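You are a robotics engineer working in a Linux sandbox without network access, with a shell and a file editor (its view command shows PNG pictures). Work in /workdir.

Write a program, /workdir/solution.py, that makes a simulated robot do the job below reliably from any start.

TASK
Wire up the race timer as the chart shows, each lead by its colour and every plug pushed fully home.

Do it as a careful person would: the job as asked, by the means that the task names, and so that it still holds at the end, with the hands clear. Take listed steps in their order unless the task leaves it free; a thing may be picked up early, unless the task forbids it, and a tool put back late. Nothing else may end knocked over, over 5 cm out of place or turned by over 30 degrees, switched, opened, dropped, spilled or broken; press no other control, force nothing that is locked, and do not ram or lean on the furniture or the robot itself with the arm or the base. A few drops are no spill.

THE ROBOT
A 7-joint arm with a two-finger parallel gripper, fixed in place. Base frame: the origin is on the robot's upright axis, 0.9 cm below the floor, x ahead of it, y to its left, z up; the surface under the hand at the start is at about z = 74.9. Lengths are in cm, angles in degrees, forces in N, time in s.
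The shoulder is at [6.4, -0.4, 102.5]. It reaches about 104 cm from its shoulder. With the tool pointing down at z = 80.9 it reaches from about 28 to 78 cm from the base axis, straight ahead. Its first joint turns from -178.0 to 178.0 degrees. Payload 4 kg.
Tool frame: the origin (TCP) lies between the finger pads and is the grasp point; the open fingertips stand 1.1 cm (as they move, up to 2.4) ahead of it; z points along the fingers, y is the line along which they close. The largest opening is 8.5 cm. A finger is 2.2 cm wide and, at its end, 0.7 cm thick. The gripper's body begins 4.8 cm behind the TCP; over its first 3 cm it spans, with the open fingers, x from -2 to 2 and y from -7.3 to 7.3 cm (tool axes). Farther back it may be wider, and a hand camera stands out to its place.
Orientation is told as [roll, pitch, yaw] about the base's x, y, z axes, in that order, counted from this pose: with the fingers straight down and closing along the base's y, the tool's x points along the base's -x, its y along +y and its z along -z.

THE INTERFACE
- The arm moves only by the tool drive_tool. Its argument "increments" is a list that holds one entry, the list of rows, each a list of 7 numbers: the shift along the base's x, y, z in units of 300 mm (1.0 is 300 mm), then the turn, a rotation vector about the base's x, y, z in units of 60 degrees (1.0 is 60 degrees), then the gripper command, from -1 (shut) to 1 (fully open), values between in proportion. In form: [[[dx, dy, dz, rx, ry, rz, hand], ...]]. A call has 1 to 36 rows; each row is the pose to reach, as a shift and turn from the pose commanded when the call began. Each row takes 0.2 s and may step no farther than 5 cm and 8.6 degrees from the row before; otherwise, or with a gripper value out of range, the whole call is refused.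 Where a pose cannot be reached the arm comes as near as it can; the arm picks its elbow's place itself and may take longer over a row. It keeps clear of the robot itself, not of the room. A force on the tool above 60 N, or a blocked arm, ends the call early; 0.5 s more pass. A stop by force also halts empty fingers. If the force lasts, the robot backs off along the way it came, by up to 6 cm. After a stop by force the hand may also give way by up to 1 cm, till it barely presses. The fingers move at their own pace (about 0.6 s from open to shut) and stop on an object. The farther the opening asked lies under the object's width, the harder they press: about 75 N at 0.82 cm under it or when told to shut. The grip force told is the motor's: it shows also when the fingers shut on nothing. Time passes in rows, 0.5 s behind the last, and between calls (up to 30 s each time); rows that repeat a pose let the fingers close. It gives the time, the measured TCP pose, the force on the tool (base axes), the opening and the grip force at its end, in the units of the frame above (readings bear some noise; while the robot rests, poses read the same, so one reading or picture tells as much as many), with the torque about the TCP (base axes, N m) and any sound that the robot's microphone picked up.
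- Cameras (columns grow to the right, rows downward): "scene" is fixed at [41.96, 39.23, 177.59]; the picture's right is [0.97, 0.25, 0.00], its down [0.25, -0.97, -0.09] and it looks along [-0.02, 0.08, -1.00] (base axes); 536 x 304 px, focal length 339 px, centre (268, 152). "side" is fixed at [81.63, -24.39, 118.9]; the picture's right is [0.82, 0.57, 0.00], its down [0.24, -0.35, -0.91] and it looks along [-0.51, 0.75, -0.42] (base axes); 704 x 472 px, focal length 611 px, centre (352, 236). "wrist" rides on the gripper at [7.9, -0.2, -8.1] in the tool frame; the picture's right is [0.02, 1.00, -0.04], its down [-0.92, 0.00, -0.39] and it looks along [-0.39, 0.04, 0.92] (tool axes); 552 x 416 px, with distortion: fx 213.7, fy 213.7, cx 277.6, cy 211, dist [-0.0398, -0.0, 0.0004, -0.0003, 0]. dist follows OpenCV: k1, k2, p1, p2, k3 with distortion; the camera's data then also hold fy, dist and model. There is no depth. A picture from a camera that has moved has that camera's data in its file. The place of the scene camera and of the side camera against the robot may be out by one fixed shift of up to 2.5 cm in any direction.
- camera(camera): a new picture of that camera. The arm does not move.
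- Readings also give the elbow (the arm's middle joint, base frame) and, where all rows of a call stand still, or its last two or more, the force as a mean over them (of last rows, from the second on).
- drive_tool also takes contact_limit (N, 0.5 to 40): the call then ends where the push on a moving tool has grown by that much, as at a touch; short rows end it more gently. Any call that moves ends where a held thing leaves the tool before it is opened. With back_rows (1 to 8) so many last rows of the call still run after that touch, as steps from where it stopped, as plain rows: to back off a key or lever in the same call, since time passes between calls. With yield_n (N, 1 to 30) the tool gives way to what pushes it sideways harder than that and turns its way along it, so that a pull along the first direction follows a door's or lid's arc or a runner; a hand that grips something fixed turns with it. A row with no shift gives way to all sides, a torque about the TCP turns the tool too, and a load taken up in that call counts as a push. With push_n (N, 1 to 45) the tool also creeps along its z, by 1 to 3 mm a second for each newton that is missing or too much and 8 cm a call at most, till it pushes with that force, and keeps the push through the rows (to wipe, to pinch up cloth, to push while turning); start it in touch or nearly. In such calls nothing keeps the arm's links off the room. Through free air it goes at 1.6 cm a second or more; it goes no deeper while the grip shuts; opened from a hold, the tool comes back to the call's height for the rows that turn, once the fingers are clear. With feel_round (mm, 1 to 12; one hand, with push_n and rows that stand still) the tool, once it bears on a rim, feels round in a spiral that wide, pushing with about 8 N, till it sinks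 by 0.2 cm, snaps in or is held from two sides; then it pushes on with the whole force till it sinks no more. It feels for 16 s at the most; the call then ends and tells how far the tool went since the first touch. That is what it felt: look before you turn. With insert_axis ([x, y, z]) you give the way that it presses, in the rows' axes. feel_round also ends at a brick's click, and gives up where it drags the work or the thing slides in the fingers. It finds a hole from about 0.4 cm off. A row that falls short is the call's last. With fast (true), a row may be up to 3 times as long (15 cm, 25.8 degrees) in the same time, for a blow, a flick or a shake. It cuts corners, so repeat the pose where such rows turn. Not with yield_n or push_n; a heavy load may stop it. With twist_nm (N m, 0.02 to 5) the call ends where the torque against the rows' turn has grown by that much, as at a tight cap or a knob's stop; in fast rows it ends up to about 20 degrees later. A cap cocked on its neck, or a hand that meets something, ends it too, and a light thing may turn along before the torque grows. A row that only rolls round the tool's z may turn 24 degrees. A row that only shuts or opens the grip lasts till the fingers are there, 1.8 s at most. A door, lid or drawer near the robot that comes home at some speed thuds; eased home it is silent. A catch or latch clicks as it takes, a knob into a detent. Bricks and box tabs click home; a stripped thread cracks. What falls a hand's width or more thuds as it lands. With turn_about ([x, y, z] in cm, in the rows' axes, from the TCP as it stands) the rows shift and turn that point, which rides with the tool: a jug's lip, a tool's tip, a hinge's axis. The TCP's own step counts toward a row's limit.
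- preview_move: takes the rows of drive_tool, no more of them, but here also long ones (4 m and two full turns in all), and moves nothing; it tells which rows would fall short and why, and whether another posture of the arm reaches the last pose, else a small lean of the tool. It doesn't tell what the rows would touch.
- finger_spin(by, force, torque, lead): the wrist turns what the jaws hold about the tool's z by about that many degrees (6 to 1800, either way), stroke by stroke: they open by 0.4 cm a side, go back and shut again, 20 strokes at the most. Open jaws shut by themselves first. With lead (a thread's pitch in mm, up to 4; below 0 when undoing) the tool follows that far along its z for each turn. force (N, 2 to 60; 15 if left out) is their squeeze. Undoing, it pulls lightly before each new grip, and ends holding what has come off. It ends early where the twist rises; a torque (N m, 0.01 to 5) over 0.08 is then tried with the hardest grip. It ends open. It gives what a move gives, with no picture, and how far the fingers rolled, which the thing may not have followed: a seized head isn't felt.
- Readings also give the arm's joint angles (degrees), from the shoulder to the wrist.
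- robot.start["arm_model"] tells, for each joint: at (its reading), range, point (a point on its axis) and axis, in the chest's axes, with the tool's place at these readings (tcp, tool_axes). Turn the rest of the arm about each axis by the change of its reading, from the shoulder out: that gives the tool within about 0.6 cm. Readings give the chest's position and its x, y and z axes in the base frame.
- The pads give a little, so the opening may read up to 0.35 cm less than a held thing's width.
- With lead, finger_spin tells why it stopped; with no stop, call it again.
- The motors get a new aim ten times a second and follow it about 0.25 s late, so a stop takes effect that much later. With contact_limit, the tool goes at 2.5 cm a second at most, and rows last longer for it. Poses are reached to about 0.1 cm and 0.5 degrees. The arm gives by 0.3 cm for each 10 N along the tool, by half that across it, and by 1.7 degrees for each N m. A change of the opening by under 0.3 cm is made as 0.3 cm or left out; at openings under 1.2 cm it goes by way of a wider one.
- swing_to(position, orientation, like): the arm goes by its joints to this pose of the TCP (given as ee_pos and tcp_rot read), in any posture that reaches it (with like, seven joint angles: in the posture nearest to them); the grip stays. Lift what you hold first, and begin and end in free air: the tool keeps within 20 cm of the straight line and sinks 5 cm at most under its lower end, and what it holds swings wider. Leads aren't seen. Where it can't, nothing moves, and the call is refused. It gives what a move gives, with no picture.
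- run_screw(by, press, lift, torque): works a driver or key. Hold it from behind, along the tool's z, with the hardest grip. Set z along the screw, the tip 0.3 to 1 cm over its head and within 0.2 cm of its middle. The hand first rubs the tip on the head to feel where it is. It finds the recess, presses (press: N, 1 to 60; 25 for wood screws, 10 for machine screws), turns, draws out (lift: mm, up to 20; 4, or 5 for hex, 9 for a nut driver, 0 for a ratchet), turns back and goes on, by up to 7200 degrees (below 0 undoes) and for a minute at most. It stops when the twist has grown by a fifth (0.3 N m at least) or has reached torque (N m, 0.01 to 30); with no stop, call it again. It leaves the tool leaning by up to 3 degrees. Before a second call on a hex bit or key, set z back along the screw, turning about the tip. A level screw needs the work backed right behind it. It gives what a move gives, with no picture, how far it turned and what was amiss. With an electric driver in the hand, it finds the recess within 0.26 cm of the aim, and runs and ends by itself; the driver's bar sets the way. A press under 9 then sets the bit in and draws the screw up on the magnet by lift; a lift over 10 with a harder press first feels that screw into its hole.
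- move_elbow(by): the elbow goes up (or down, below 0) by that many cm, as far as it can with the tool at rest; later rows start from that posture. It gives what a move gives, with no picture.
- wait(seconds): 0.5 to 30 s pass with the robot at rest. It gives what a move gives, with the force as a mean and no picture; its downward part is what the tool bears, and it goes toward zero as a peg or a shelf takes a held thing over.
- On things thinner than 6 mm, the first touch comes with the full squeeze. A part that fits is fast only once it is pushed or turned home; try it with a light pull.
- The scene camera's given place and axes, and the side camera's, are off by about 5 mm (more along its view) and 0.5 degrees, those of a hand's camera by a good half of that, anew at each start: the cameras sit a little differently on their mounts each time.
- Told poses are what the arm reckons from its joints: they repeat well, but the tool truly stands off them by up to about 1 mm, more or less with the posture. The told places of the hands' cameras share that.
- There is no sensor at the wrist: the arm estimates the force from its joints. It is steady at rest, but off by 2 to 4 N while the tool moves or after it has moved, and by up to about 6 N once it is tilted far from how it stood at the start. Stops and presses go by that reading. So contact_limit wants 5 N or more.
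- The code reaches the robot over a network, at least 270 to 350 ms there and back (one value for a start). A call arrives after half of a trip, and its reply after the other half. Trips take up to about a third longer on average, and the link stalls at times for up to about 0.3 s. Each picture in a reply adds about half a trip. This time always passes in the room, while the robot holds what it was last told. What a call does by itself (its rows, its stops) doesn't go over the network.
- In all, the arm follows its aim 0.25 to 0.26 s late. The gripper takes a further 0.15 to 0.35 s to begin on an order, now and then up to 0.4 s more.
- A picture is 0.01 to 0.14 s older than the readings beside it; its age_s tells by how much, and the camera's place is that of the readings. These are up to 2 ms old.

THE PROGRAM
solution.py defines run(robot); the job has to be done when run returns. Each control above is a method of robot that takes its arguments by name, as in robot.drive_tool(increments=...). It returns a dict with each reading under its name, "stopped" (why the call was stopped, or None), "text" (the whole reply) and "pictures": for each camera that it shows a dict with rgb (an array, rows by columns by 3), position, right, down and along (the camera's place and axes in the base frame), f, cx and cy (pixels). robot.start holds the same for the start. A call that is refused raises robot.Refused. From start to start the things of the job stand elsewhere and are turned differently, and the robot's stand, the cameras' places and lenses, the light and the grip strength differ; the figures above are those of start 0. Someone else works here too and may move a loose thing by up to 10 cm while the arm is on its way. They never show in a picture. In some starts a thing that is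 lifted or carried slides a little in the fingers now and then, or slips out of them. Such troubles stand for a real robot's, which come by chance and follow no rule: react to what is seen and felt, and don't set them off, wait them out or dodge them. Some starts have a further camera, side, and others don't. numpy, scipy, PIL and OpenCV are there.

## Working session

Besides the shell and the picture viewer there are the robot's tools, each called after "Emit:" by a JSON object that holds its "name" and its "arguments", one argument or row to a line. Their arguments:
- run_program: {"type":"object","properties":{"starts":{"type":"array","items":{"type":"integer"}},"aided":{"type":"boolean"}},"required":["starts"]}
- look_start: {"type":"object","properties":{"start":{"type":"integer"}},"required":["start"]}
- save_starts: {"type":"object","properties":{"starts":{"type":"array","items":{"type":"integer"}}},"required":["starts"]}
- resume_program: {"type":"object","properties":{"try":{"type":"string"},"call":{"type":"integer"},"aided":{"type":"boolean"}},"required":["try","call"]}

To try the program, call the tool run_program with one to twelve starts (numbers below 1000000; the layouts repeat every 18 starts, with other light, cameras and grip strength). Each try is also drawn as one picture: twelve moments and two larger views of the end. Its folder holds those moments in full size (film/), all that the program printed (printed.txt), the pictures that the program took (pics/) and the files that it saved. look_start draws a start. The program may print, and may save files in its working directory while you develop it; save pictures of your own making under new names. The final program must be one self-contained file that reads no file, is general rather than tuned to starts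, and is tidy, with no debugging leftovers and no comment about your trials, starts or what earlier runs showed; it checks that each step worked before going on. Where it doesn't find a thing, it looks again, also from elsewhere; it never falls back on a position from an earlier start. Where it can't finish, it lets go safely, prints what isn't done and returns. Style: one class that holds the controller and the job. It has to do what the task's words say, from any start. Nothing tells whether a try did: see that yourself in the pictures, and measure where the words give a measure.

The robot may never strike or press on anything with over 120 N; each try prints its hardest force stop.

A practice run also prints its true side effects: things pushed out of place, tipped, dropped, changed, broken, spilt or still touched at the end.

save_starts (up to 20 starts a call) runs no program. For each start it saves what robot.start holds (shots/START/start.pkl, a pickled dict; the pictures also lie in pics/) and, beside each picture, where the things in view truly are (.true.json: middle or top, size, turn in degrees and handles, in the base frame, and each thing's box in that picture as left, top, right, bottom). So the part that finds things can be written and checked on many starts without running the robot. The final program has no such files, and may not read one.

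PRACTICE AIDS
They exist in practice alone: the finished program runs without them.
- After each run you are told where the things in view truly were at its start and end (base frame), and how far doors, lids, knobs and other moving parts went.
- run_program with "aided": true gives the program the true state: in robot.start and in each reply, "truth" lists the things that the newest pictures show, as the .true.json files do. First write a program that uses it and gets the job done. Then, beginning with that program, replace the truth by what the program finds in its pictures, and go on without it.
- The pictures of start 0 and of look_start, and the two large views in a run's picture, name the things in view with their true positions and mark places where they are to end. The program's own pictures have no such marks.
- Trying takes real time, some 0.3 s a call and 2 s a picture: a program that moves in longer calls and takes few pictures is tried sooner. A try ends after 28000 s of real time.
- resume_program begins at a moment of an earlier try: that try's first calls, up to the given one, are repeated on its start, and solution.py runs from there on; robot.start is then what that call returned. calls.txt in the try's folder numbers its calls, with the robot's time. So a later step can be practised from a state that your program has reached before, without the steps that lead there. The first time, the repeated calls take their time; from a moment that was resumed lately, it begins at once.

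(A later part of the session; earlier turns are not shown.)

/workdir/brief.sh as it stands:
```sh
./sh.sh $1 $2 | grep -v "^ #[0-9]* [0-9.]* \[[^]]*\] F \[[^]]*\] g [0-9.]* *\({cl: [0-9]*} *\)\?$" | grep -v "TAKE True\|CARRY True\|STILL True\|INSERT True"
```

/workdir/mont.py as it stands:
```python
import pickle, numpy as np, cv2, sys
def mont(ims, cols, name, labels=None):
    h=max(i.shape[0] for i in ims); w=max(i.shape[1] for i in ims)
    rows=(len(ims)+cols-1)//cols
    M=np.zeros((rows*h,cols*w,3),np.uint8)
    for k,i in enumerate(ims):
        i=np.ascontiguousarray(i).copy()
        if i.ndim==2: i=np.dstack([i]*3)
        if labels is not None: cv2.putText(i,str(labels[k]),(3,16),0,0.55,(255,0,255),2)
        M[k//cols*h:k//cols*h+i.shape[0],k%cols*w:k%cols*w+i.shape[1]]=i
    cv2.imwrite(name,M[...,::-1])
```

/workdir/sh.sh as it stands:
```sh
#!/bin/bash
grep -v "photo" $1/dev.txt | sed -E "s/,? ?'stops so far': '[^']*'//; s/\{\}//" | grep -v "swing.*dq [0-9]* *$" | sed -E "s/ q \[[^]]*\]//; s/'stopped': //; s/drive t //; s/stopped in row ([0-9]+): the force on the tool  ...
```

View /workdir/runs/011_start6/film.png

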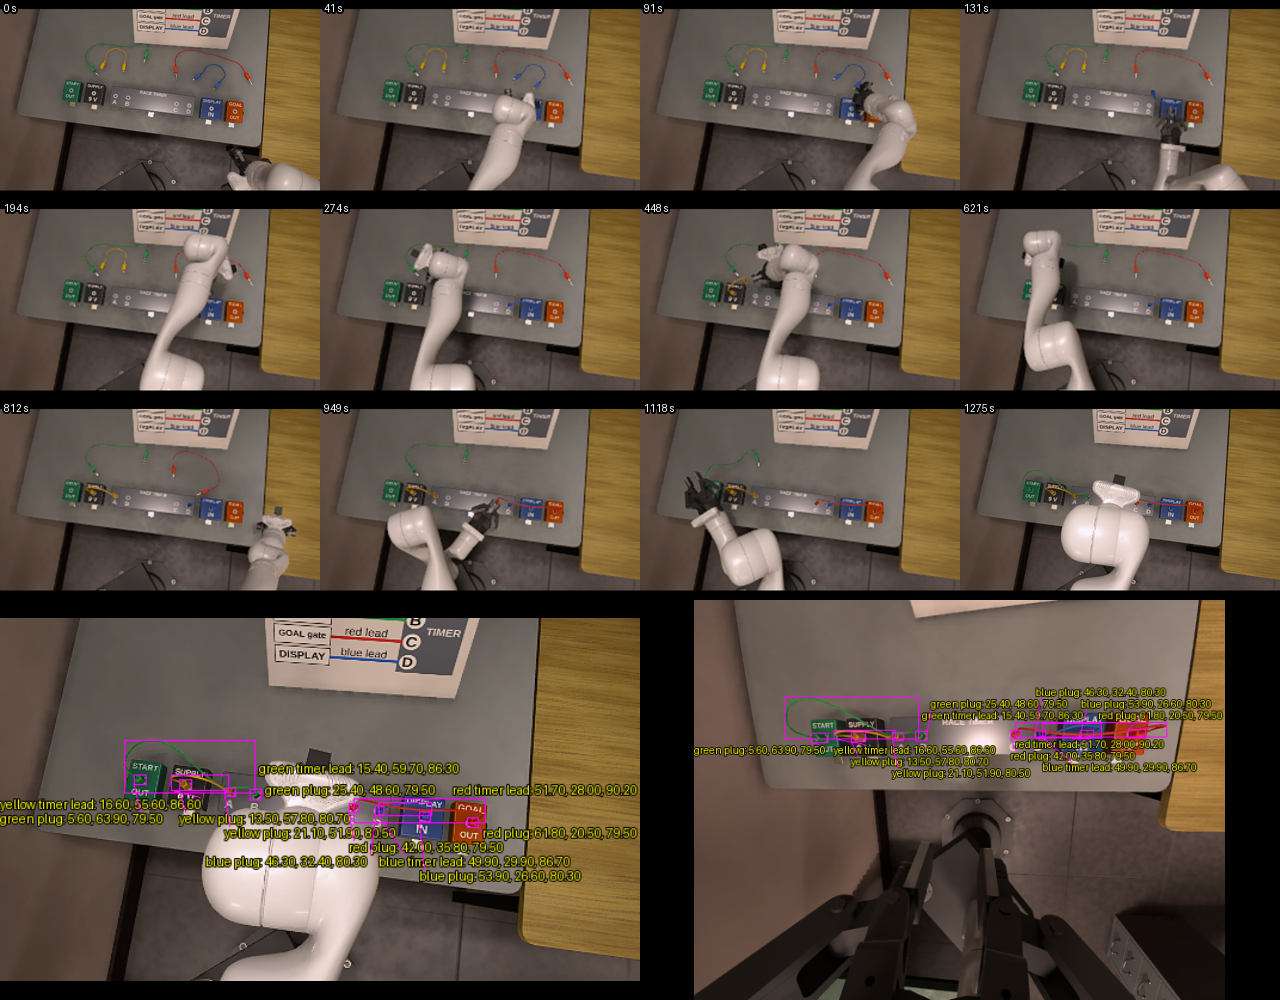

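```bash
cd /workdir && ./brief.sh runs/011_start6 200
```

```text
LOCATE blue views 8..10 t 80.0 
 blue [ 11.41 -27.74 -3.26] az147 tilt84 flat=0 flaw 0.17 err [-0.06 -0.08 0.17] truetilt 90 
 blue [ 14.32 -18.62 -3.46] az134 tilt90 flat=1 flaw 0.19 err [-0.01 -0.04 0. ] truetilt 90
INSPECT blue [ 11.41 -27.77 -3.46] az146 tilt90 flat=1 flaw 0.13 err [-0.04 -0.1 0. ] truetilt 90
PLAN DISPLAY socket DISPLAY cost 1.8/18.6 slant 83 hold [ 0.06 -0. 1.95] open 2.8 toolz [-0.1 0.07 -0.99] -> at [ 6. -25.5 4.44] head 0 legs 6
PRESS 18 False tool-home [-0. 0.07 0.42]
 #62 139.6 [52.63, 25.0, 80.65] F [1.8, 0.3, 26.7] g 1.48 {'heard': 'snap'}
PRESS 46 True tool-home [-0.02 0.05 -0.11]
AFTER DISPLAY true [0.04 0.05 0.12] 0
DISPLAY True t 145.2 call 66
LOCATE blue views 16..18 t 171.6 
 blue [ 5.73 -17.39 -1.24] az9 tilt79 flat=0 flaw 0.32 err [-0.22 -0.31 0.76] truetilt 39
INSPECT blue [ 6.25 -17.33 -1.74] az13 tilt42 flat=0 flaw 0.16 err [-0. 0.07 0.1 ] truetilt 39
PLAN D socket D cost 1.1/11.4 slant 58 hold [-0. -0. 1.5] open 2.8 toolz [-0.3 0.2 -0.93] -> at [ 0. -15.96 4.44] head -80 legs 3
PRESS 18 False tool-home [-0.02 0.06 1.48]
 #99 224.7 [44.88, 33.07, 82.11] F [1.0, 2.7, 1.7] g 1.52 {'push_n': 12, 'feel_round': 7} {'it sank and bears again, or is held from two sides', went: [-0.25, 0.03, -0.79]}
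PRESS 46 False tool-home [-0.28 0.06 0.47]
 #114 241.4 [45.17, 32.94, 81.77] F [-3.4, -0.2, 39.9] g 1.48 {'heard': 'snap'}
PRESS 50 True tool-home [ 0.05 -0.03 0.37]
AFTER D true [-0.01 0.01 0.12] 1
D True t 246.6 call 118
LOCATE yellow views 24..26 t 266.0 
 yellow [13.56 24.82 -3.46] az164 tilt90 flat=1 flaw 0.15 err [-0. -0.08 0. ] truetilt 90 
 yellow [14.2 15.01 -3.46] az-179 tilt90 flat=1 flaw 0.16 err [-0.04 -0.08 0. ] truetilt 90
INSPECT yellow [13.53 24.8 -3.46] az166 tilt90 flat=1 flaw 0.16 err [-0.01 -0.11 0. ] truetilt 90
PLAN SUPPLY socket None cost 0.4/6.8 slant 95 hold [-0.04 0. 1.92] open 2.8 toolz [ 0.08 -0.02 -1. ] -> at [ 9.39 23.42 -0.36] head -58 legs 3
LAYDOWN
LOCATE yellow views 29..31 t 324.7 
 yellow [ 8.12 8.43 -3.19] az-171 tilt93 flat=0 flaw 0.16 err [-0.04 -0.02 0.27] truetilt 90 
 yellow [ 9.59 23.22 -3.46] az132 tilt90 flat=1 flaw 0.20 err [ 0.02 -0.07 0. ] truetilt 90
INSPECT yellow [ 9.59 23.27 -3.34] az131 tilt92 flat=0 flaw 0.18 err [-0.02 -0.04 0.13] truetilt 90
PLAN SUPPLY socket SUPPLY cost 7.6/18.2 slant 83 hold [0.12 0. 2.3 ] open 2.8 toolz [ 0.07 0.26 -0.96] -> at [ 0. 25.5 3.97] head 50 legs 5
PRESS 18 False tool-home [ 0.1 -0.12 0.7 ]
 #170 380.9 [13.89, 55.07, 81.1] F [1.8, 1.1, 3.2] g 1.52 {'push_n': 12, 'feel_round': 7} {'it sank and bears again, or is held from two sides', went: [-0.2, -0.31, -0.36]}
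 #181 392.9 [13.83, 55.0, 80.56] F [2.8, 2.0, 3.0] g 1.52 {'the force on the tool passed its limit at 63 N (the readings are from after the stop)'}
PRESS 46 False tool-home [-0.17 -0.49 -0.22]
 #201 415.6 [13.97, 55.51, 80.45] F [0.8, -2.1, 4.8] g 1.52 {'the force on the tool passed its limit at 66 N (the readings are from after the stop)', 'heard': 'snap'}
PRESS 50 True tool-home [-0.07 -0. -0.27]
AFTER SUPPLY true [-0.01 -0.14 0.18] 4
SUPPLY True t 425.3 call 209
LOCATE yellow views 36..39 t 456.5 
 yellow [ 5.66 21.77 -1.55] az93 tilt23 flat=0 flaw 0.33 err [ 0.1 -0.06 0.26] truetilt 20
INSPECT yellow [ 5.62 21.8 -1.72] az99 tilt20 flat=0 flaw 0.24 err [ 0.06 -0.07 0.09] truetilt 20
PLAN A socket A cost 26.5/31.4 slant 40 hold [-0.26 -0. 1.81] open 2.8 toolz [ 0.51 -0.04 -0.86] -> at [ 0. 15.96 3.97] head 10 legs 3
TAKE False
 #233 REFUSED swing_to it found no way there; nothing moved [ 68.7 45.6 -30.6 101.8 -99.8 -40.9 43.2]
 #236 swing t 502.4 [8.15, 68.15, 94.0] F [2.8, 0.0, 1.4] g 1.96 dq 13 {'the held thing left the tool', 'heard': 'thud'}
LOCATE yellow views 43..45 t 516.0 
 yellow [10.02 32.9 -1.79] az-56 tilt32 flat=0 flaw 0.16 err [-0. -0.11 0.13] truetilt 27
INSPECT yellow [10.08 32.97 -1.9 ] az-47 tilt28 flat=0 flaw 0.14 err [-0.02 -0.01 0.01] truetilt 27
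PLAN A socket A cost 8.9/18.7 slant 30 hold [-0. -0. 1.5] open 2.8 toolz [-0.03 0.01 -1. ] -> at [-0. 15.96 3.97] head 80 legs 4
TAKE False
LOCATE yellow views 49..51 t 558.5 
 yellow [10.09 32.99 -1.89] az-38 tilt31 flat=0 flaw 0.26 err [-0.03 0.01 0.03] truetilt 26
INSPECT yellow [10.05 32.97 -1.97] az-45 tilt25 flat=0 flaw 0.16 err [-0.04 -0.04 -0.05] truetilt 26
PLAN A socket A cost 9.7/19.9 slant 30 hold [0. 0. 1.5] open 2.8 toolz [-0.07 0.06 -1. ] -> at [-0. 15.96 3.97] head 80 legs 4
TAKE False
LOCATE yellow views 55..57 t 613.9 
 yellow [10.07 32.94 -1.86] az-51 tilt28 flat=0 flaw 0.15 err [ 0. -0.04 0.06] truetilt 25
INSPECT yellow [10.11 32.97 -1.88] az-46 tilt28 flat=0 flaw 0.14 err [-0. 0. 0.03] truetilt 25
PLAN A socket A cost 9.6/14.8 slant 65 hold [-0.36 0. 1.67] open 2.1 toolz [ 0.14 0.7 -0.7 ] -> at [-0. 15.96 3.97] head 80 legs 4
TAKE False
LOCATE yellow views 61..63 t 674.2 
 yellow [10.12 32.98 -1.93] az-47 tilt29 flat=0 flaw 0.18 err [-0. -0.08 -0.01] truetilt 27
INSPECT yellow [10.13 33. -1.91] az-45 tilt30 flat=0 flaw 0.15 err [-0.01 -0.06 0. ] truetilt 27
PLAN A socket A cost 9.6/15.3 slant 65 hold [-0.36 -0. 1.67] open 2.1 toolz [ 0.15 0.69 -0.71] -> at [ 0. 15.96 3.97] head 80 legs 4
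PRESS 18 False tool-home [-0.03 0.01 0.47]
 #336 723.0 [22.27, 50.53, 81.46] F [0.4, -2.9, 28.7] g 1.48 {'heard': 'snap'}
PRESS 46 True tool-home [-0.01 0.02 0.09]
AFTER A true [ 0.04 -0. 0.08] 1
A True t 728.0 call 340
LOCATE red views 69..71 t 758.0 
 red [ 17.14 -40.7 -3.46] az-146 tilt90 flat=1 flaw 0.14 err [ 0.01 -0.06 0. ] truetilt 90 
 red [16.17 -8.34 -3.46] az-172 tilt90 flat=1 flaw 0.17 err [-0.17 -0. 0. ] truetilt 90
INSPECT red [ 17.12 -40.69 -3.46] az-147 tilt90 flat=1 flaw 0.13 err [-0.03 -0.07 0. ] truetilt 90
PLAN GOAL socket None cost 3.0/10.4 slant 110 hold [-0.22 -0. 2.11] open 2.8 toolz [ 0.29 0.19 -0.94] -> at [ 8.91 -37.3 -0.36] head 69 legs 3
LAYDOWN
LOCATE red views 74..76 t 817.9 
 red [15.84 -7.38 -3.46] az-172 tilt90 flat=1 flaw 0.19 err [-0.12 -0.08 0. ] truetilt 90 
 red [ 7.63 -22.39 -3.46] az120 tilt90 flat=1 flaw 0.23 err [-0.01 -0.05 0. ] truetilt 90
INSPECT red [ 7.63 -22.34 -3.46] az120 tilt90 flat=1 flaw 0.19 err [-0.04 -0.04 0. ] truetilt 90
PLAN GOAL socket GOAL cost 4.1/13.7 slant 72 hold [-0.19 0. 2.22] open 2.1 toolz [-0.15 0.27 -0.95] -> at [ 5.91 -36.54 6.03] head -10 legs 6
PRESS 18 False tool-home [-0.09 -0.01 0.94]
 #407 875.9 [60.11, 18.96, 81.25] F [0.0, 1.5, 33.5] g 1.48 {'heard': 'snap'}
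PRESS 46 True tool-home [-0.06 0. -0.16]
AFTER GOAL true [0.03 0.06 0.11] 1
GOAL True t 880.8 call 411
LOCATE red views 81..83 t 911.7 
 red [14.6 -8.73 -3.46] az125 tilt90 flat=1 flaw 0.15 err [-0.06 0.01 0. ] truetilt 90
INSPECT red [14.6 -8.74 -3.46] az125 tilt90 flat=1 flaw 0.15 err [-0.05 -0. 0. ] truetilt 90
PLAN C socket C cost 1.0/13.6 slant 78 hold [0.11 0. 2.03] open 2.8 toolz [-0.12 0.17 -0.98] -> at [ 0. -10.46 6.03] head -30 legs 6
PRESS 18 False tool-home [-0.02 -0.01 0.89]
 #454 968.1 [40.06, 34.96, 80.7] F [2.5, 2.8, 28.4] g 1.48 {'heard': 'snap'}
PRESS 46 True tool-home [ 0.02 -0. -0.17]
AFTER C true [0.04 0.05 0.11] 1
C True t 973.2 call 458
LOCATE green views 88..90 t 997.4 
 green [21.47 5.89 -3.36] az175 tilt84 flat=0 flaw 0.18 err [ 0.02 -0.16 -0.01] truetilt 90 
 green [11.7 29.35 -3.42] az-135 tilt82 flat=0 flaw 0.20 err [-0.06 -0.02 -0.1 ] truetilt 90
INSPECT green [11.69 29.29 -3.46] az-133 tilt90 flat=1 flaw 0.13 err [ 0.03 -0.06 0. ] truetilt 90
PLAN START socket None cost 0.4/9.6 slant 95 hold [-0.04 0. 1.92] open 2.8 toolz [ 0.06 0.06 -1. ] -> at [ 8.81 11.1 -0.36] head 80 legs 4
LAYDOWN
LOCATE green views 94..96 t 1051.0 
 green [ 9.03 12. -3.46] az-76 tilt90 flat=1 flaw 0.16 err [-0. -0.02 0. ] truetilt 90 
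 green [21.78 5.38 -3.53] az177 tilt72 flat=0 flaw 0.17 err [ 0.27 -0.11 -0.4 ] truetilt 90
INSPECT green [ 9. 12. -3.46] az-77 tilt90 flat=1 flaw 0.15 err [-0.03 -0.06 0. ] truetilt 90
PLAN START socket START cost 3.8/19.7 slant 72 hold [0.19 0. 2.1 ] open 2.1 toolz [ 0.07 -0.3 -0.95] -> at [ 4.6 39.36 6.03] head 40 legs 5
PRESS 18 False tool-home [0.02 0. 1.1 ]
 #525 1110.1 [5.68, 61.72, 81.0] F [2.6, -4.1, 29.0] g 1.48 {'heard': 'snap'}
PRESS 46 True tool-home [ 0.01 -0.04 -0.08]
AFTER START true [0.01 0.05 0.11] 1
START True t 1115.3 call 529
LOCATE green views 101..103 t 1138.2 
 green [18.2 19.13 -3.2 ] az-153 tilt80 flat=0 flaw 0.15 err [-0.02 -0.11 0.08] truetilt 90
INSPECT green [18.2 19.15 -3.46] az-153 tilt90 flat=1 flaw 0.13 err [-0.04 -0.11 0. ] truetilt 90
PLAN B socket None cost 0.4/8.5 slant 95 hold [-0.04 0. 1.92] open 2.8 toolz [ 0.08 0.04 -1. ] -> at [13.62 17.23 -0.36] head 108 legs 3
LAYDOWN
LOCATE green views 107..109 t 1195.0 
 green [13.43 13.77 -3.21] az-108 tilt92 flat=0 flaw 0.14 err [ 0.01 -0. 0.28] truetilt 90
INSPECT green [13.41 13.75 -3.46] az-109 tilt90 flat=1 flaw 0.14 err [-0. -0.05 0. ] truetilt 90
PLAN B socket B cost 1.0/12.1 slant 78 hold [ 0.11 -0. 2.03] open 2.8 toolz [-0.07 -0.2 -0.98] -> at [ 0. 10.46 6.03] head 45 legs 6
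PRESS 18 False tool-home [0. 0.04 0.94]
 #594 1252.8 [25.63, 46.54, 80.73] F [3.3, 0.8, 34.9] g 1.48 {'heard': 'snap'}
PRESS 46 True tool-home [-0.04 0.04 -0.14]
AFTER B true [-0. 0.06 0.11] 1
B True t 1257.9 call 598
DONE {'DISPLAY': 'blue', 'D': 'blue', 'SUPPLY': 'yellow', 'A': 'yellow', 'GOAL': 'red', 'C': 'red', 'START': 'green', 'B': 'green'}
robot wall 1225 cpu 138
```

```bash
cd /workdir && ./sh.sh runs/011_start6 200 | awk '/#9[0-9] |#1[01][0-9] |#1[6-9][0-9] |#20[0-9] /' | sed 's/ g 1.[45][0-9] *$//' ; ./sh.sh runs/011_start6 200 | awk '/#2[1-9][0-9] |#3[01][0-9] /'
```

```text
 #93 215.0 [45.17, 32.94, 84.08] F [-0.8, 1.3, 0.0]
 #94 216.0 [45.22, 33.01, 83.44] F [-1.0, 2.5, -0.8]
 #95 217.1 [45.2, 33.02, 82.93] F [0.2, 2.9, 0.4]
 #96 218.2 [45.18, 33.03, 82.92] F [-2.3, 2.1, 10.4]
 #97 219.3 [45.16, 33.04, 82.91] F [-4.1, 1.5, 17.5]
 #98 220.3 [45.16, 33.04, 82.9] F [0.5, 2.4, 1.3]
 #99 224.7 [44.88, 33.07, 82.11] F [1.0, 2.7, 1.7] g 1.52 {'push_n': 12, 'feel_round': 7} {'it sank and bears again, or is held from two sides', went: [-0.25, 0.03, -0.79]}
 #100 225.7 [44.86, 33.07, 82.1] F [-2.1, 1.8, 11.0]
 #101 226.8 [44.85, 33.07, 82.0] F [-3.5, 0.9, 19.9]
 #102 227.8 [44.84, 33.08, 81.94] F [-4.0, 1.2, 27.4]
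 #103 228.9 [44.84, 33.08, 81.94] F [-5.7, 0.2, 36.2]
 #104 229.9 [44.83, 33.08, 81.92] F [-4.6, 0.0, 43.8]
 #105 230.9 [44.83, 33.08, 81.9] F [-4.0, 1.1, 47.0]
 #106 232.2 [44.9, 33.04, 81.89] F [2.0, 3.5, 1.9]
 #107 233.6 [44.84, 33.09, 81.88] F [0.3, 2.8, 0.4] g 2.76 
 #108 234.8 [45.24, 33.0, 82.19] F [0.4, 2.3, 0.4] g 2.76 
 #109 236.2 [45.24, 32.98, 82.18] F [0.5, 1.9, 0.8]
 #110 237.2 [45.22, 32.99, 82.17] F [-1.6, 0.8, 10.1]
 #111 238.3 [45.2, 33.0, 82.16] F [-3.5, -0.4, 19.5]
 #112 239.3 [45.18, 32.99, 82.15] F [-4.2, -0.3, 28.7]
 #113 240.4 [45.17, 32.93, 81.93] F [-4.3, 0.4, 34.2]
 #114 241.4 [45.17, 32.94, 81.77] F [-3.4, -0.2, 39.9] g 1.48 {'heard': 'snap'}
 #115 242.6 [45.23, 32.95, 81.79] F [0.3, 2.0, 1.8]
 #116 244.1 [45.23, 32.95, 81.79] F [-0.5, 2.2, 1.1] g 2.76 
 #117 246.6 [42.19, 34.54, 83.91] F [0.8, 1.1, 0.0] g 2.76 {cl: 15} 
 #162 361.7 [13.96, 55.51, 82.98] F [2.4, 1.1, 1.9]
 #163 362.7 [14.07, 55.47, 82.28] F [2.5, 2.0, 1.7]
 #164 363.8 [14.05, 55.45, 81.81] F [3.2, 2.0, 0.8]
 #165 364.8 [14.04, 55.43, 81.52] F [3.2, 1.0, 6.1]
 #166 365.8 [14.05, 55.41, 81.49] F [2.9, -2.6, 12.2]
 #167 366.8 [14.05, 55.38, 81.47] F [2.4, -5.4, 18.7]
 #168 367.9 [14.08, 55.37, 81.44] F [2.3, -3.0, 21.1]
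 #169 368.9 [14.1, 55.37, 81.48] F [1.6, 2.6, 2.9]
 #170 380.9 [13.89, 55.07, 81.1] F [1.8, 1.1, 3.2] g 1.52 {'push_n': 12, 'feel_round': 7} {'it sank and bears again, or is held from two sides', went: [-0.2, -0.31, -0.36]}
 #171 382.0 [13.89, 55.05, 81.07] F [1.9, -1.9, 9.9]
 #172 383.0 [13.89, 55.02, 81.04] F [1.9, -4.5, 17.8]
 #173 384.1 [13.89, 55.0, 80.88] F [2.6, -3.5, 22.1]
 #174 385.1 [13.89, 54.98, 80.82] F [2.3, -3.5, 29.1]
 #175 386.1 [13.89, 54.96, 80.79] F [2.9, -3.8, 35.2]
 #176 387.2 [13.92, 54.95, 80.71] F [1.2, -5.1, 42.5]
 #177 388.2 [13.92, 54.94, 80.67] F [1.8, -2.1, 45.4]
 #178 389.2 [13.92, 54.94, 80.66] F [-0.2, -1.8, 46.6]
 #179 390.3 [13.88, 54.94, 80.66] F [-0.5, 0.1, 46.9]
 #180 391.3 [13.88, 54.94, 80.64] F [0.9, 0.6, 46.4]
 #181 392.9 [13.83, 55.0, 80.56] F [2.8, 2.0, 3.0] g 1.52 {'the force on the tool passed its limit at 63 N (the readings are from after the stop)'}
 #182 393.9 [13.82, 55.0, 80.56] F [2.0, -1.0, 14.6]
 #183 395.0 [13.8, 54.97, 80.59] F [-2.2, -8.0, 30.8]
 #184 396.0 [13.83, 54.94, 80.65] F [2.2, -1.6, 37.7]
 #185 397.1 [13.78, 54.93, 80.63] F [-5.5, -2.0, 43.0]
 #186 398.2 [13.76, 54.93, 80.6] F [4.0, -1.6, 45.0]
 #187 399.3 [13.75, 54.93, 80.57] F [2.9, -2.2, 46.5]
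 #188 400.3 [13.72, 54.94, 80.54] F [5.1, 0.9, 46.8]
 #189 401.3 [13.73, 54.95, 80.53] F [1.3, -0.6, 48.6]
 #190 402.5 [13.83, 55.0, 80.56] F [2.5, 1.0, 2.3]
 #191 404.4 [13.7, 55.0, 80.6] F [1.2, 1.5, 4.7] g 2.81 
 #192 405.7 [14.06, 55.56, 80.79] F [2.9, 1.3, 1.7] g 2.81 
 #193 407.1 [13.95, 55.54, 80.83] F [1.2, 0.3, 2.0]
 #194 408.1 [13.96, 55.52, 80.81] F [0.6, -0.8, 9.0]
 #195 409.2 [13.97, 55.5, 80.78] F [0.9, -3.8, 17.6]
 #196 410.2 [13.97, 55.49, 80.75] F [1.0, -4.3, 24.4]
 #197 411.2 [13.97, 55.47, 80.71] F [2.2, -4.7, 29.6]
 #198 412.3 [13.97, 55.45, 80.65] F [1.4, -2.9, 35.8]
 #199 413.4 [13.96, 55.45, 80.62] F [1.6, -3.5, 43.3]
 #200 414.4 [13.94, 55.47, 80.56] F [1.2, -0.3, 46.5]
 #201 415.6 [13.97, 55.51, 80.45] F [0.8, -2.1, 4.8] g 1.52 {'the force on the tool passed its limit at 66 N (the readings are from after the stop)', 'heard': 'snap'}
 #202 416.6 [13.95, 55.5, 80.46] F [1.3, -4.7, 10.0]
 #203 417.7 [13.93, 55.5, 80.48] F [1.2, -5.2, 13.7]
 #204 418.7 [13.93, 55.47, 80.5] F [0.6, 0.5, 26.1]
 #205 419.7 [13.93, 55.49, 80.51] F [1.1, 0.6, 5.3]
 #206 421.2 [13.92, 55.54, 80.43] F [3.1, 0.8, 2.0] g 2.08 
 #207 423.8 [14.74, 51.63, 80.71] F [2.8, 0.7, 1.7] g 2.08 {cl: 15} 
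 #208 425.3 [14.75, 51.66, 80.74] F [2.8, 0.7, 1.7] g 2.81 
 #233 REFUSED swing_to it found no way there; nothing moved [ 68.7 45.6 -30.6 101.8 -99.8 -40.9 43.2]
 #236 swing t 502.4 [8.15, 68.15, 94.0] F [2.8, 0.0, 1.4] g 1.96 dq 13 {'the held thing left the tool', 'heard': 'thud'}
 #254 544.6 [13.77, 70.3, 78.54] F [0.3, 0.2, 0.7] g 2.81 {cl: 9} 
 #255 546.0 [13.78, 70.29, 78.59] F [0.5, -0.1, 0.9] g 1.96 
 #256 547.5 [13.78, 70.29, 78.58] F [0.3, 0.0, 0.7] g 2.84 
 #257 550.1 [13.93, 70.33, 82.57] F [0.2, 0.3, 1.9] g 2.84 {cl: 15} 
 #272 583.8 [13.85, 70.35, 78.44] F [1.3, 0.1, 0.2] g 2.84 {cl: 9} 
 #273 585.2 [13.87, 70.34, 78.53] F [1.3, 0.2, 0.7] g 1.96 
 #274 586.6 [13.87, 70.33, 78.53] F [1.4, 0.1, 0.4] g 2.81 
 #275 589.3 [14.21, 70.35, 82.54] F [0.9, 0.6, -0.8] g 2.81 {cl: 15} 
 #293 635.7 [16.17, 67.31, 81.27] F [1.3, -0.2, 1.6] g 2.12 
 #294 638.8 [14.28, 69.49, 78.47] F [1.5, 0.6, 0.7] g 2.12 {cl: 9} 
 #295 640.6 [14.3, 69.45, 78.44] F [1.5, 0.8, 1.3] g 1.96 
 #296 642.1 [14.3, 69.45, 78.44] F [1.5, 0.8, 1.3] g 2.08 
 #297 644.8 [16.2, 67.29, 81.23] F [1.5, 0.6, 1.1] g 2.08 {cl: 15} 
 #298 646.2 [16.19, 67.29, 81.23] F [1.5, 0.6, 1.1] g 2.81 
 #315 696.6 [16.07, 67.38, 81.31] F [1.7, 1.0, 0.6] g 2.08 
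 #316 699.4 [14.26, 69.57, 78.46] F [1.3, 0.7, 2.3] g 2.08 {cl: 9} 
 #317 700.9 [14.28, 69.54, 78.48] F [1.4, 0.6, 2.2] g 1.52 
 #318 702.6 [14.21, 69.5, 81.49] F [1.3, -0.3, 0.6] g 1.52 
```

```bash
cd /workdir && cat > tab.py <<'EOF'
import sys,re,glob
import numpy as np
def vec(s): return np.array([float(x) for x in s.replace(',',' ').split()])
for d in sys.argv[1:]:
    L=open(d+'/dev.txt').read().split('\n'); out=''
    for l in L:
        if l.startswith('PLAN'): name=l.split()[1]; m=re.search(r'head (-?\d+)',l); head=m.group(1) if m else ''
        if l.startswith('HELD'):
            m=re.match(r'HELD photo (\d+) \[(.*?)\] (\S+) -> \[(.*?)\] (\S+) flaw (\S+) ?(?:true \[(.*?)\] tilt (\S+))?',l)
            h,f=vec(m.group(2)),vec(m.group(4))
            out='%s %-7s p%-3s h%-4s s%2.0f z%.1f fit%+.2f,%+.2f,%+.2f %+3.0f f%s'%(d.split('start')[1],name,m.group(1),head,float(m.group(3)),h[2],*(f-h),float(m.group(5))-float(m.group(3)),m.group(6))
            if m.group(7): out+=' tr%+.2f,%+.2f,%+.2f t%s'%(*(vec(m.group(7))-h),m.group(8))
        if 'feel_round' in l: out+=' FEEL'
        if 'snap' in l:
            m=re.search(r'F \[(.*?)\]',l); out+=' snap%.0f'%vec(m.group(1))[2]
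        if l.startswith('PRESS'):
            m=re.match(r'PRESS (\d+) (\w+) tool-home \[(.*?)\]',l); out+=' |%.2f'%vec(m.group(3))[2]
        if l.startswith('INSERT'): print(out,l.split()[1][0]); out=''
        if l.startswith('AFTER') and out: print(out,'ABORT'); out=''
EOF
python3 tab.py runs/011_start{0,1,2,3,4,5,6,7,8,9,10,11}
```

```text
0 SUPPLY  p20  h55   s72 z2.0 fit-0.02,+0.05,-0.03  +6 f0.16 tr+0.10,+0.04,-0.04 t1 snap9 |-0.13 T
0 A       p28  h50   s72 z1.6 fit+0.06,+0.01,+0.04  +0 f0.18 tr+0.05,+0.07,+0.13 t1 |0.54 snap14 |-0.11 T
0 DISPLAY p36  h5    s83 z2.0 fit+0.01,-0.05,+0.01  +1 f0.12 tr+0.14,-0.03,+0.04 t1 snap5 |-0.19 T
0 D       p44  h-80  s65 z2.1 fit+0.00,+0.00,+0.00  +0 f0.23 tr-0.03,+0.03,+0.06 t0 snap7 |0.01 T
0 GOAL    p51  h-10  s83 z2.0 fit+0.03,+0.00,+0.02  +1 f0.13 tr+0.19,-0.01,+0.04 t2 |2.83 FEEL snap8 |-0.18 T
0 C       p58  h-75  s65 z2.1 fit+0.02,+0.01,+0.01  +0 f0.17 tr+0.11,+0.01,+0.00 t1 snap4 |-0.16 T
0 B       p71  h50   s78 z2.0 fit+0.01,-0.03,+0.01  +0 f0.13 tr+0.11,+0.01,+0.03 t1 snap16 |-0.17 T
0 START   p82  h40   s83 z2.0 fit+0.02,+0.05,+0.01  +0 f0.12 tr+0.09,+0.03,+0.07 t1 snap11 |-0.21 T
1 DISPLAY p14  h-55  s78 z2.0 fit+0.01,+0.01,+0.01  +0 f0.14 tr+0.09,-0.03,-0.03 t1 snap11 |-0.04 T
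1 D       p22  h-80  s58 z1.8 fit+0.10,-0.02,+0.08  -2 f0.07 tr+0.09,-0.06,+0.14 t0 snap4 |-0.02 T
1 SUPPLY  p29  h55   s78 z2.0 fit+0.02,+0.03,+0.01  +3 f0.14 tr+0.00,+0.01,+0.02 t1 snap11 |0.01 T
1 A       p37  h80   s50 z1.8 fit+0.03,-0.02,+0.01  +0 f0.24 tr+0.04,-0.01,-0.06 t0 snap14 |-0.03 T
1 B       p79  h55   s83 z2.1 fit-1.32,+0.04,-0.99 -21 f0.62 tr+0.66,+0.09,-2.31 t158 |2.45 |2.13 snap13 |0.46 T
1 START   p89  h25   s40 z2.2 fit+0.18,+0.07,+0.12  -2 f0.22 tr+0.23,+0.10,+0.08 t1 snap8 |-0.00 T
1 GOAL    p96  h-5   s78 z2.0 fit+0.00,+0.04,+0.00  -1 f0.14 tr-0.03,+0.06,+0.00 t1 snap4 |0.07 T
1 C       p103 h-50  s72 z2.1 fit-0.07,+0.02,-0.06  +3 f0.14 tr-0.14,-0.05,+0.01 t4 |1.54 snap10 |0.08 T
2 SUPPLY  p18  h55   s72 z2.3 fit+0.01,+0.05,+0.00  +1 f0.16 tr+0.09,-0.00,-0.01 t0 snap8 |-0.18 T
2 A       p37  h70   s65 z1.5 fit-0.05,+0.04,-0.04  +1 f0.14 tr+0.02,-0.03,+0.13 t3 snap13 |-0.02 T
2 DISPLAY p45  h-55  s78 z2.1 fit-0.04,+0.01,-0.03  +0 f0.13 tr+0.00,-0.06,-0.11 t1 snap9 |-0.08 T
2 D       p65  h145  s40 z2.2 fit+0.03,+0.03,+0.02  -1 f0.40 tr-0.01,+0.03,+0.03 t1 snap13 |-0.02 T
2 GOAL    p72  h10   s83 z2.0 fit+0.01,+0.03,+0.00  +0 f0.12 tr+0.17,+0.04,+0.02 t0 snap16 |-0.16 T
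2 C       p79  h-75  s65 z2.2 fit-0.03,+0.02,-0.02  +0 f0.15 tr-0.03,-0.01,-0.07 t0 snap12 |-0.08 T
2 START   p91  h40   s83 z2.0 fit-0.04,+0.03,-0.04  -3 f0.11 tr+0.03,-0.03,-0.05 t0 snap14 |-0.15 T
2 B       p98  h55   s78 z2.1 fit-0.07,+0.02,-0.05  -1 f0.12 tr+0.01,-0.01,-0.09 t0 snap9 |-0.17 T
3 SUPPLY  p13  h55   s78 z2.0 fit-0.01,-0.02,-0.01  +5 f0.18 tr-0.02,+0.00,-0.03 t1 snap14 |-0.11 T
3 A       p21  h80   s40 z1.8 fit+0.10,-0.03,+0.08  -4 f0.36 tr+0.02,-0.01,+0.06 t2 |0.87 FEEL snap16 |0.03 T
3 D       p29  h50   s83 z2.4 fit+0.01,-0.08,+0.00  -2 f0.15 tr+0.02,-0.03,-0.03 t1 snap15 |-0.15 T
3 DISPLAY p37  h50   s72 z1.5 fit+0.01,-0.01,+0.00  -6 f0.25 tr-0.07,+0.01,+0.07 t1 |1.23 FEEL snap19 |0.05 T
3 GOAL    p44  h-15  s83 z2.4 fit+0.00,-0.08,+0.00  -2 f0.19 tr+0.11,-0.13,+0.06 t1 snap17 |-0.21 T
3 C       p51  h-50  s72 z2.1 fit+0.04,+0.03,+0.03  -1 f0.17 tr+0.12,-0.01,+0.02 t0 snap12 |-0.20 T
3 B       p83  h50   s72 z2.1 fit+0.04,+0.01,+0.02  -1 f0.15 tr-0.06,+0.05,+0.26 t3 |0.71 snap16 |-0.01 T
3 START   p91  h40   s65 z2.2 fit+0.03,+0.03,+0.02  -3 f0.15 tr+0.05,-0.01,+0.09 t0 snap17 |-0.13 T
4 SUPPLY  p20  h55   s78 z2.2 fit+0.04,-0.02,+0.03  +3 f0.14 tr+0.02,-0.05,+0.05 t1 |0.55 FEEL snap19 |-0.25 T
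4 A       p28  h80   s58 z2.6 fit+0.04,-0.00,+0.03  -7 f0.24 tr-0.10,-0.09,+0.21 t5 |0.89 FEEL |0.26 |-0.58 F
4 A       p29  h80   s58 z2.6 fit+0.43,-0.04,+0.34  +0 f0.23 tr+0.40,+0.00,+0.36 t4 |0.64 FEEL |-0.35 |-0.47 F
4 A       p30  h80   s58 z2.9 fit-0.47,-0.07,-0.35  -1 f0.25 tr+0.03,-0.03,-0.94 t4 |0.02 |0.04 |0.22 F
4 A       p38  h55   s78 z1.9 fit+0.20,-0.02,+0.17  +0 f0.15 tr+0.05,+0.00,+0.34 t2 |0.71 FEEL snap29 |-0.11 T
4 DISPLAY p45  h-55  s78 z2.0 fit-0.06,+0.03,-0.04  +1 f0.14 tr-0.06,+0.09,-0.02 t1 |0.40 snap29 |-0.13 T
4 D       p64  h-80  s65 z2.1 fit-0.02,-0.02,-0.02  -1 f0.19 tr-0.03,+0.04,+0.04 t0 snap16 |-0.16 T
4 GOAL    p72  h5    s78 z2.0 fit-0.03,-0.03,-0.02  +0 f0.15 tr+0.04,-0.03,+0.08 t1 |0.84 snap28 |-0.20 T
4 C       p79  h-35  s72 z2.1 fit-0.01,+0.02,-0.01  +0 f0.16 tr-0.03,+0.04,+0.01 t0 |0.78 snap25 |-0.19 T
4 START   p91  h35   s83 z2.0 fit+0.03,+0.02,+0.03  -2 f0.13 tr+0.04,+0.05,+0.01 t0 |0.78 snap30 |-0.28 T
4 B       p99  h55   s83 z2.4 fit+0.05,-0.03,+0.04  -3 f0.13 tr+0.08,-0.04,+0.09 t1 |0.77 snap26 |-0.23 T
5 DISPLAY p14  h-75  s65 z2.1 fit-0.16,-0.05,-0.11  +4 f0.13 tr+0.03,+0.00,-0.03 t2 ABORT
5 DISPLAY p22  h55   s78 z2.2 fit+0.01,-0.03,+0.01  -1 f0.12 tr-0.02,-0.02,-0.01 t1 |0.49 snap20 |0.02 T
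5 D       p30  h-90  s65 z2.2 fit+0.01,+0.00,+0.01  +0 f21.65 tr+0.10,-0.04,+0.03 t2 |0.44 snap27 |-0.09 T
5 SUPPLY  p37  h75   s65 z2.1 fit+0.05,-0.03,+0.03  +8 f0.17 tr+0.02,-0.04,-0.09 t0 ABORT
5 SUPPLY  p50  h75   s65 z2.1 fit+0.06,-0.03,+0.04  +8 f0.17 tr-0.01,+0.04,-0.12 t0 ABORT
5 SUPPLY  p57  h125  s78 z2.2 fit+0.11,-0.07,+0.08  +2 f0.13 tr+0.02,-0.05,-0.01 t2 |0.34 snap19 |-0.11 T
5 A       p75  h75   s65 z2.1 fit+0.15,-0.03,+0.10  +9 f0.15 tr-0.02,-0.01,+0.17 t2 ABORT
5 A       p83  h75   s65 z1.7 fit+0.03,-0.01,+0.01  +4 f0.19 tr-0.01,+0.02,+0.05 t2 |0.57 FEEL snap22 |-0.02 T
5 START   p95  h140  s72 z2.1 fit+0.01,-0.03,+0.00  -1 f0.15 tr+0.06,-0.02,-0.10 t1 |1.01 snap26 |-0.06 T
5 B       p102 h70   s65 z2.1 fit+0.02,-0.07,+0.02  -1 f0.15 tr-0.03,-0.02,+0.03 t0 snap17 |0.09 T
5 GOAL    p109 h-5   s72 z2.1 fit+0.00,-0.08,-0.01  -1 f0.14 tr+0.03,+0.02,-0.03 t1 snap17 |-0.00 T
5 C       p116 h-65  s65 z2.1 fit+0.01,-0.01,+0.01  +0 f0.15 tr+0.08,+0.00,+0.00 t1 |0.93 snap27 |-0.10 T
6 DISPLAY p14  h0    s83 z1.9 fit-0.02,+0.01,-0.01  +1 f0.12 tr+0.03,+0.01,+0.05 t1 |0.42 snap27 |-0.11 T
6 D       p22  h-80  s58 z1.5 fit+0.11,+0.00,+0.09  -4 f0.08 tr-0.06,-0.07,+0.29 t1 |1.48 FEEL |0.47 snap40 |0.37 T
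6 SUPPLY  p34  h50   s83 z2.3 fit+0.12,+0.04,+0.08  +1 f0.16 tr+0.06,+0.05,+0.26 t2 |0.70 FEEL |-0.22 snap5 |-0.27 T
6 A       p67  h80   s65 z1.7 fit+0.35,-0.02,+0.29  +3 f0.19 tr+0.27,-0.01,+0.35 t1 |0.47 snap29 |0.09 T
6 GOAL    p79  h-10  s72 z2.2 fit+0.05,-0.01,+0.03  -1 f0.19 tr+0.12,+0.00,+0.02 t1 |0.94 snap34 |-0.16 T
6 C       p86  h-30  s78 z2.0 fit+0.00,+0.02,-0.01  +0 f0.15 tr+0.02,-0.00,+0.04 t0 |0.89 snap28 |-0.17 T
6 START   p99  h40   s72 z2.1 fit+0.04,+0.03,+0.02  +1 f0.13 tr-0.02,-0.02,+0.17 t3 |1.10 snap29 |-0.08 T
6 B       p113 h45   s78 z2.0 fit+0.01,-0.04,+0.00  +0 f0.13 tr-0.01,-0.02,+0.02 t1 |0.94 snap35 |-0.14 T
7 SUPPLY  p13  h50   s83 z1.8 fit+0.13,+0.02,+0.10  +0 f0.15 tr+0.16,+0.08,+0.28 t1 |0.64 FEEL snap14 |-0.25 T
7 A       p21  h80   s40 z1.5 fit+0.00,-0.07,-0.01  +0 f0.50 tr-0.03,+0.15,+0.10 t0 snap-8 |0.38 T
7 DISPLAY p34  h-55  s58 z2.6 fit+0.12,+0.09,+0.08  -2 f0.17 tr+0.20,+0.04,+0.20 t1 |0.89 snap10 |-0.13 T
7 D       p42  h-80  s30 z1.5 fit-0.22,+0.13,-0.17  +1 f0.40 tr-0.24,-0.03,+0.03 t1 snap12 |-0.01 T
7 START   p49  h20   s83 z2.4 fit-0.01,+0.11,+0.00  -2 f0.14 tr+0.15,+0.17,+0.11 t1 snap16 |-0.21 T
7 B       p56  h40   s78 z2.1 fit-0.11,+0.05,-0.09  -1 f0.13 tr-0.03,+0.11,-0.04 t0 snap16 |-0.09 T
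7 GOAL    p68  h-25  s83 z2.0 fit-0.10,+0.01,-0.08  -1 f0.15 tr+0.10,+0.04,-0.05 t0 snap18 |-0.12 T
7 C       p76  h-40  s78 z1.8 fit+0.12,+0.08,+0.09  -4 f0.14 tr+0.17,+0.05,+0.42 t1 |2.55 FEEL snap20 |-0.11 T
8 SUPPLY  p13  h55   s78 z2.0 fit+0.03,-0.07,+0.02  +5 f0.15 tr+0.03,+0.00,+0.05 t0 snap14 |-0.16 T
8 A       p21  h80   s40 z1.5 fit-0.02,-0.08,-0.02  +2 f0.52 tr-0.01,+0.04,-0.02 t2 snap16 |-0.08 T
8 DISPLAY p28  h-55  s78 z2.0 fit-0.03,+0.02,-0.02  +1 f0.15 tr+0.03,+0.08,-0.05 t0 |0.31 snap22 |-0.22 T
8 D       p36  h-80  s30 z1.8 fit-0.09,-0.00,-0.08 +18 f0.22 tr+0.02,-0.00,+0.02 t1 |1.14 FEEL F
8 D       p37  h-80  s48 z1.8 fit+0.01,+0.06,+0.01  +1 f0.21 tr+0.09,+0.07,+0.14 t0 |1.15 FEEL F
8 D       p38  h-80  s48 z1.8 fit+0.03,-0.03,+0.03  -0 f0.22 tr+0.11,+0.00,+0.11 t0 |1.15 FEEL |0.78 |0.89 F
8 D       p46  h-80  s30 z1.8 fit-0.01,+0.02,-0.01 +16 f0.23 tr-0.02,-0.03,+0.13 t1 |1.29 FEEL |0.89 |0.63 F
8 D       p47  h-80  s46 z1.7 fit-0.40,+0.01,-0.34  +0 f0.24 tr-0.22,-0.02,-0.38 t7 |1.07 FEEL F
8 D       p48  h-80  s46 z1.4 fit+0.03,-0.01,+0.02  +0 f0.23 tr+0.27,-0.07,-0.04 t7 |0.58 |0.58 |0.37 F
8 D       p56  h-65  s50 z1.5 fit+0.04,+0.00,+0.03  -4 f0.22 tr-0.01,+0.05,+0.05 t2 snap19 |0.06 T
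8 B       p87  h55   s78 z2.0 fit+0.01,-0.02,+0.01  -1 f0.14 tr+0.04,+0.07,-0.03 t0 snap12 |-0.18 T
8 START   p95  h140  s65 z2.2 fit+0.00,+0.01,+0.00  -1 f0.13 tr+0.08,-0.01,-0.07 t0 |0.72 snap18 |-0.13 T
8 GOAL    p108 h-5   s72 z2.1 fit+0.01,-0.01,+0.01  +0 f0.16 tr+0.10,+0.02,-0.08 t0 |0.80 snap22 |-0.14 T
8 C       p115 h-55  s72 z2.1 fit+0.00,+0.03,+0.00  +1 f0.15 tr+0.06,+0.00,-0.01 t1 |0.86 snap20 |-0.20 T
9 DISPLAY p13  h-55  s78 z2.0 fit+0.00,-0.02,+0.00  +0 f0.19 tr-0.02,+0.05,+0.07 t0 snap14 |-0.16 T
9 D       p37  h-45  s78 z1.6 fit-0.01,-0.04,-0.01  +1 f0.12 tr+0.01,+0.03,+0.05 t1 snap15 |-0.11 T
9 SUPPLY  p45  h50   s78 z2.1 fit+0.03,-0.08,+0.01  +3 f0.20 tr+0.04,-0.05,+0.04 t1 |0.29 snap14 |-0.16 T
9 A       p53  h70   s50 z1.8 fit-0.02,-0.03,-0.03  +1 f0.28 tr-0.07,+0.05,+0.03 t1 |0.42 snap30 |-0.05 T
9 C       p68  h15   s78 z2.0 fit+0.09,-0.09,+0.07  -2 f0.15 tr+0.10,-0.02,+0.08 t1 snap19 |-0.20 T
9 GOAL    p112 h35   s83 z1.9 fit-0.03,-0.06,-0.03  +2 f0.15 tr+0.11,-0.02,-0.08 t2 snap14 |-0.24 T
9 START   p132 h40   s83 z2.0 fit+0.04,-0.04,+0.03  -1 f0.15 tr+0.10,+0.03,+0.07 t1 snap18 |-0.18 T
9 B       p139 h40   s78 z2.0 fit-0.01,-0.02,+0.00  +0 f0.13 tr-0.03,+0.02,-0.01 t0 snap16 |-0.12 T
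10 DISPLAY p14  h5    s72 z1.8 fit+0.32,-0.07,+0.24  -8 f0.16 tr+0.29,-0.01,+0.27 t2 |0.72 |0.46 snap35 |0.30 T
10 D       p28  h-90  s65 z2.1 fit+0.21,-0.01,+0.17  -2 f0.14 tr-0.11,+0.09,+0.13 t1 snap15 |0.34 T
10 SUPPLY  p36  h80   s65 z2.0 fit+0.23,-0.05,+0.17  +1 f0.17 tr+0.17,-0.01,+0.10 t0 snap14 |0.08 T
10 A       p49  h85   s50 z1.8 fit+0.10,-0.05,+0.07  -1 f0.20 tr-0.06,-0.03,-0.02 t1 snap14 |0.13 T
10 START   p59  h5    s58 z2.0 fit+0.20,-0.03,+0.14  -4 f0.16 tr-0.01,+0.13,+0.06 t0 snap19 |0.22 T
10 B       p67  h70   s65 z2.2 fit+0.01,-0.08,+0.00  -1 f0.17 tr+0.02,-0.10,-0.07 t0 snap13 |0.04 T
10 GOAL    p75  h-15  s78 z2.1 fit+0.05,-0.09,+0.03  -3 f0.15 tr+0.13,-0.04,-0.14 t0 |0.85 snap24 |-0.03 T
10 C       p83  h-70  s65 z2.1 fit+0.21,-0.05,+0.16  -2 f0.16 tr+0.10,+0.17,+0.11 t1 snap16 |0.17 T
11 SUPPLY  p13  h55   s78 z2.0 fit-0.07,-0.01,-0.05  +3 f0.15 tr-0.05,-0.07,-0.10 t0 snap13 |-0.07 T
11 A       p21  h125  s72 z1.6 fit+0.13,-0.07,+0.11  +1 f0.16 tr+0.06,-0.01,+0.16 t0 snap12 |-0.06 T
11 DISPLAY p28  h-55  s78 z2.0 fit+0.02,-0.05,+0.02  +0 f0.14 tr-0.09,-0.05,-0.05 t0 snap14 |-0.03 T
11 D       p36  h-45  s72 z1.6 fit+0.13,-0.08,+0.11  -1 f0.17 tr-0.01,+0.01,+0.08 t1 snap10 |-0.02 T
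11 GOAL    p43  h10   s78 z2.0 fit+0.04,-0.08,+0.04  -1 f0.15 tr+0.12,-0.06,+0.07 t0 snap13 |-0.19 T
11 C       p51  h-80  s58 z2.2 fit+0.01,-0.09,+0.01  -1 f0.18 tr-0.12,-0.05,+0.05 t1 snap14 |-0.01 T
11 B       p64  h55   s83 z2.0 fit-0.01,-0.08,+0.00  -1 f0.25 tr+0.03,-0.05,-0.03 t0 snap12 |-0.13 T
11 START   p77  h30   s65 z2.2 fit+0.06,-0.01,+0.04  -1 f0.15 tr+0.01,-0.12,-0.09 t1 snap13 |-0.15 T
```

```bash
cd /workdir && cat > b2.sh <<'EOF'
./brief.sh $1 ${2:-190} | grep -v "^HELD\|^PRESS\|'snap'\|feel_round\|^AFTER\|^DONE\|robot wall" | sed -E 's/ err \[[^]]*\] truetilt/ tt/; s/socket //; s/ hold \[[^]]*\]//; s/ flat=.//'
EOF
chmod +x b2.sh; grep -c "held thing left" runs/011_*/dev.txt; grep -h "heard" runs/011_*/dev.txt | grep -o "'heard': '[^']*'" | sort | uniq -c; ./b2.sh runs/011_start1 | sed -n '/^A True/,/^START True/p'
```

```text
runs/011_start0/dev.txt:0
runs/011_start1/dev.txt:0
runs/011_start10/dev.txt:0
runs/011_start11/dev.txt:0
runs/011_start2/dev.txt:0
runs/011_start3/dev.txt:0
runs/011_start4/dev.txt:0
runs/011_start5/dev.txt:0
runs/011_start6/dev.txt:1
runs/011_start7/dev.txt:0
runs/011_start8/dev.txt:0
runs/011_start9/dev.txt:0
      1 'heard': 'pop'
     96 'heard': 'snap'
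      4 'heard': 'thud'
A True t 338.1 call 159
LOCATE green views 39..41 t 363.0 
 green [16.71 33.53 -3.39] az162 tilt84 flaw 0.18 tt 90 
 green [13.54 4.05 -3.24] az177 tilt84 flaw 0.19 tt 90
INSPECT green [16.66 33.45 -3.35] az166 tilt90 flaw 0.13 tt 90
PLAN START None cost 1.6/9.0 slant 95 open 2.8 toolz [ 0.08 -0.02 -1. ] -> at [13.03 28.29 -0.25] head -65 legs 3
LAYDOWN
 #186 swing t 407.7 [20.65, 61.83, 96.79] F [-0.3, -0.7, -1.4] g 2.83 dq 2 {'heard': 'thud'}
LOCATE green views 45..47 t 414.9 
 green [13.09 25.33 -3.22] az-168 tilt84 flaw 0.17 tt 90 
 green [12.45 2.05 -3.57] az151 tilt79 flaw 0.18 tt 90
INSPECT green [13.1 25.33 -3.35] az-166 tilt90 flaw 0.13 tt 90
PLAN START None cost 0.4/6.9 slant 80 open 2.8 toolz [-0.17 -0.04 -0.98] -> at [11.93 21.9 -0.25] head -53 legs 3
LAYDOWN
LOCATE green views 51..53 t 468.0 
 green [13.36 22.07 -3.35] az170 tilt90 flaw 0.15 tt 90 
 green [11.66 0.41 -3.27] az117 tilt81 flaw 0.16 tt 90
INSPECT green [13.36 22.03 -3.35] az172 tilt90 flaw 0.14 tt 90
PLAN START None cost 0.4/5.7 slant 95 open 2.8 toolz [ 0.09 -0.01 -1. ] -> at [11.18 20.94 -0.25] head -44 legs 3
LAYDOWN
LOCATE green views 56..58 t 522.7 
 green [11.26 20.78 -3.35] az178 tilt90 flaw 0.16 tt 90 
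 green [11.12 -0.19 -3.11] az124 tilt72 flaw 0.16 tt 90
INSPECT green [11.27 20.79 -3.35] az-180 tilt90 flaw 0.14 tt 90
PLAN START None cost 0.4/6.1 slant -80 open 2.8 toolz [-0.17 -0. -0.98] -> at [11.12 21.12 -0.25] head 124 legs 3
LAYDOWN
LOCATE green views 61..70 t 636.4
LOCATE green views 71..75 t 664.9 
 green [ 8.38 -3.98 -3.07] az-159 tilt105 flaw 0.29 tt 90
INSPECT green [ 8.58 -4.03 -3.25] az-168 tilt96 flaw 0.23 tt 90
PLAN B B cost 2.2/19.6 slant 83 open 2.8 toolz [-0.19 -0.14 -0.97] -> at [ 0. 10.14 5.89] head 55 legs 6
B True t 742.8 call 334
LOCATE green views 81..85 t 776.8 
 green [-2.68 2.78 1.98] az138 tilt100 flaw 0.28 tt 90
INSPECT green [-3.58 2.4 1.01] az142 tilt91 flaw 0.14 tt 90
PLAN START START cost 22.9/39.3 slant 40 open 2.1 toolz [-0.46 0.67 -0.58] -> at [ 5.44 38.04 5.89] head 25 legs 7
START True t 840.9 call 385
```

```bash
cd /workdir && export OMP_NUM_THREADS=1 OPENBLAS_NUM_THREADS=1 && python3 ld.py runs/011_start1 40,46,52,57,62,66,72,79,82
```

```text
(no output)
```

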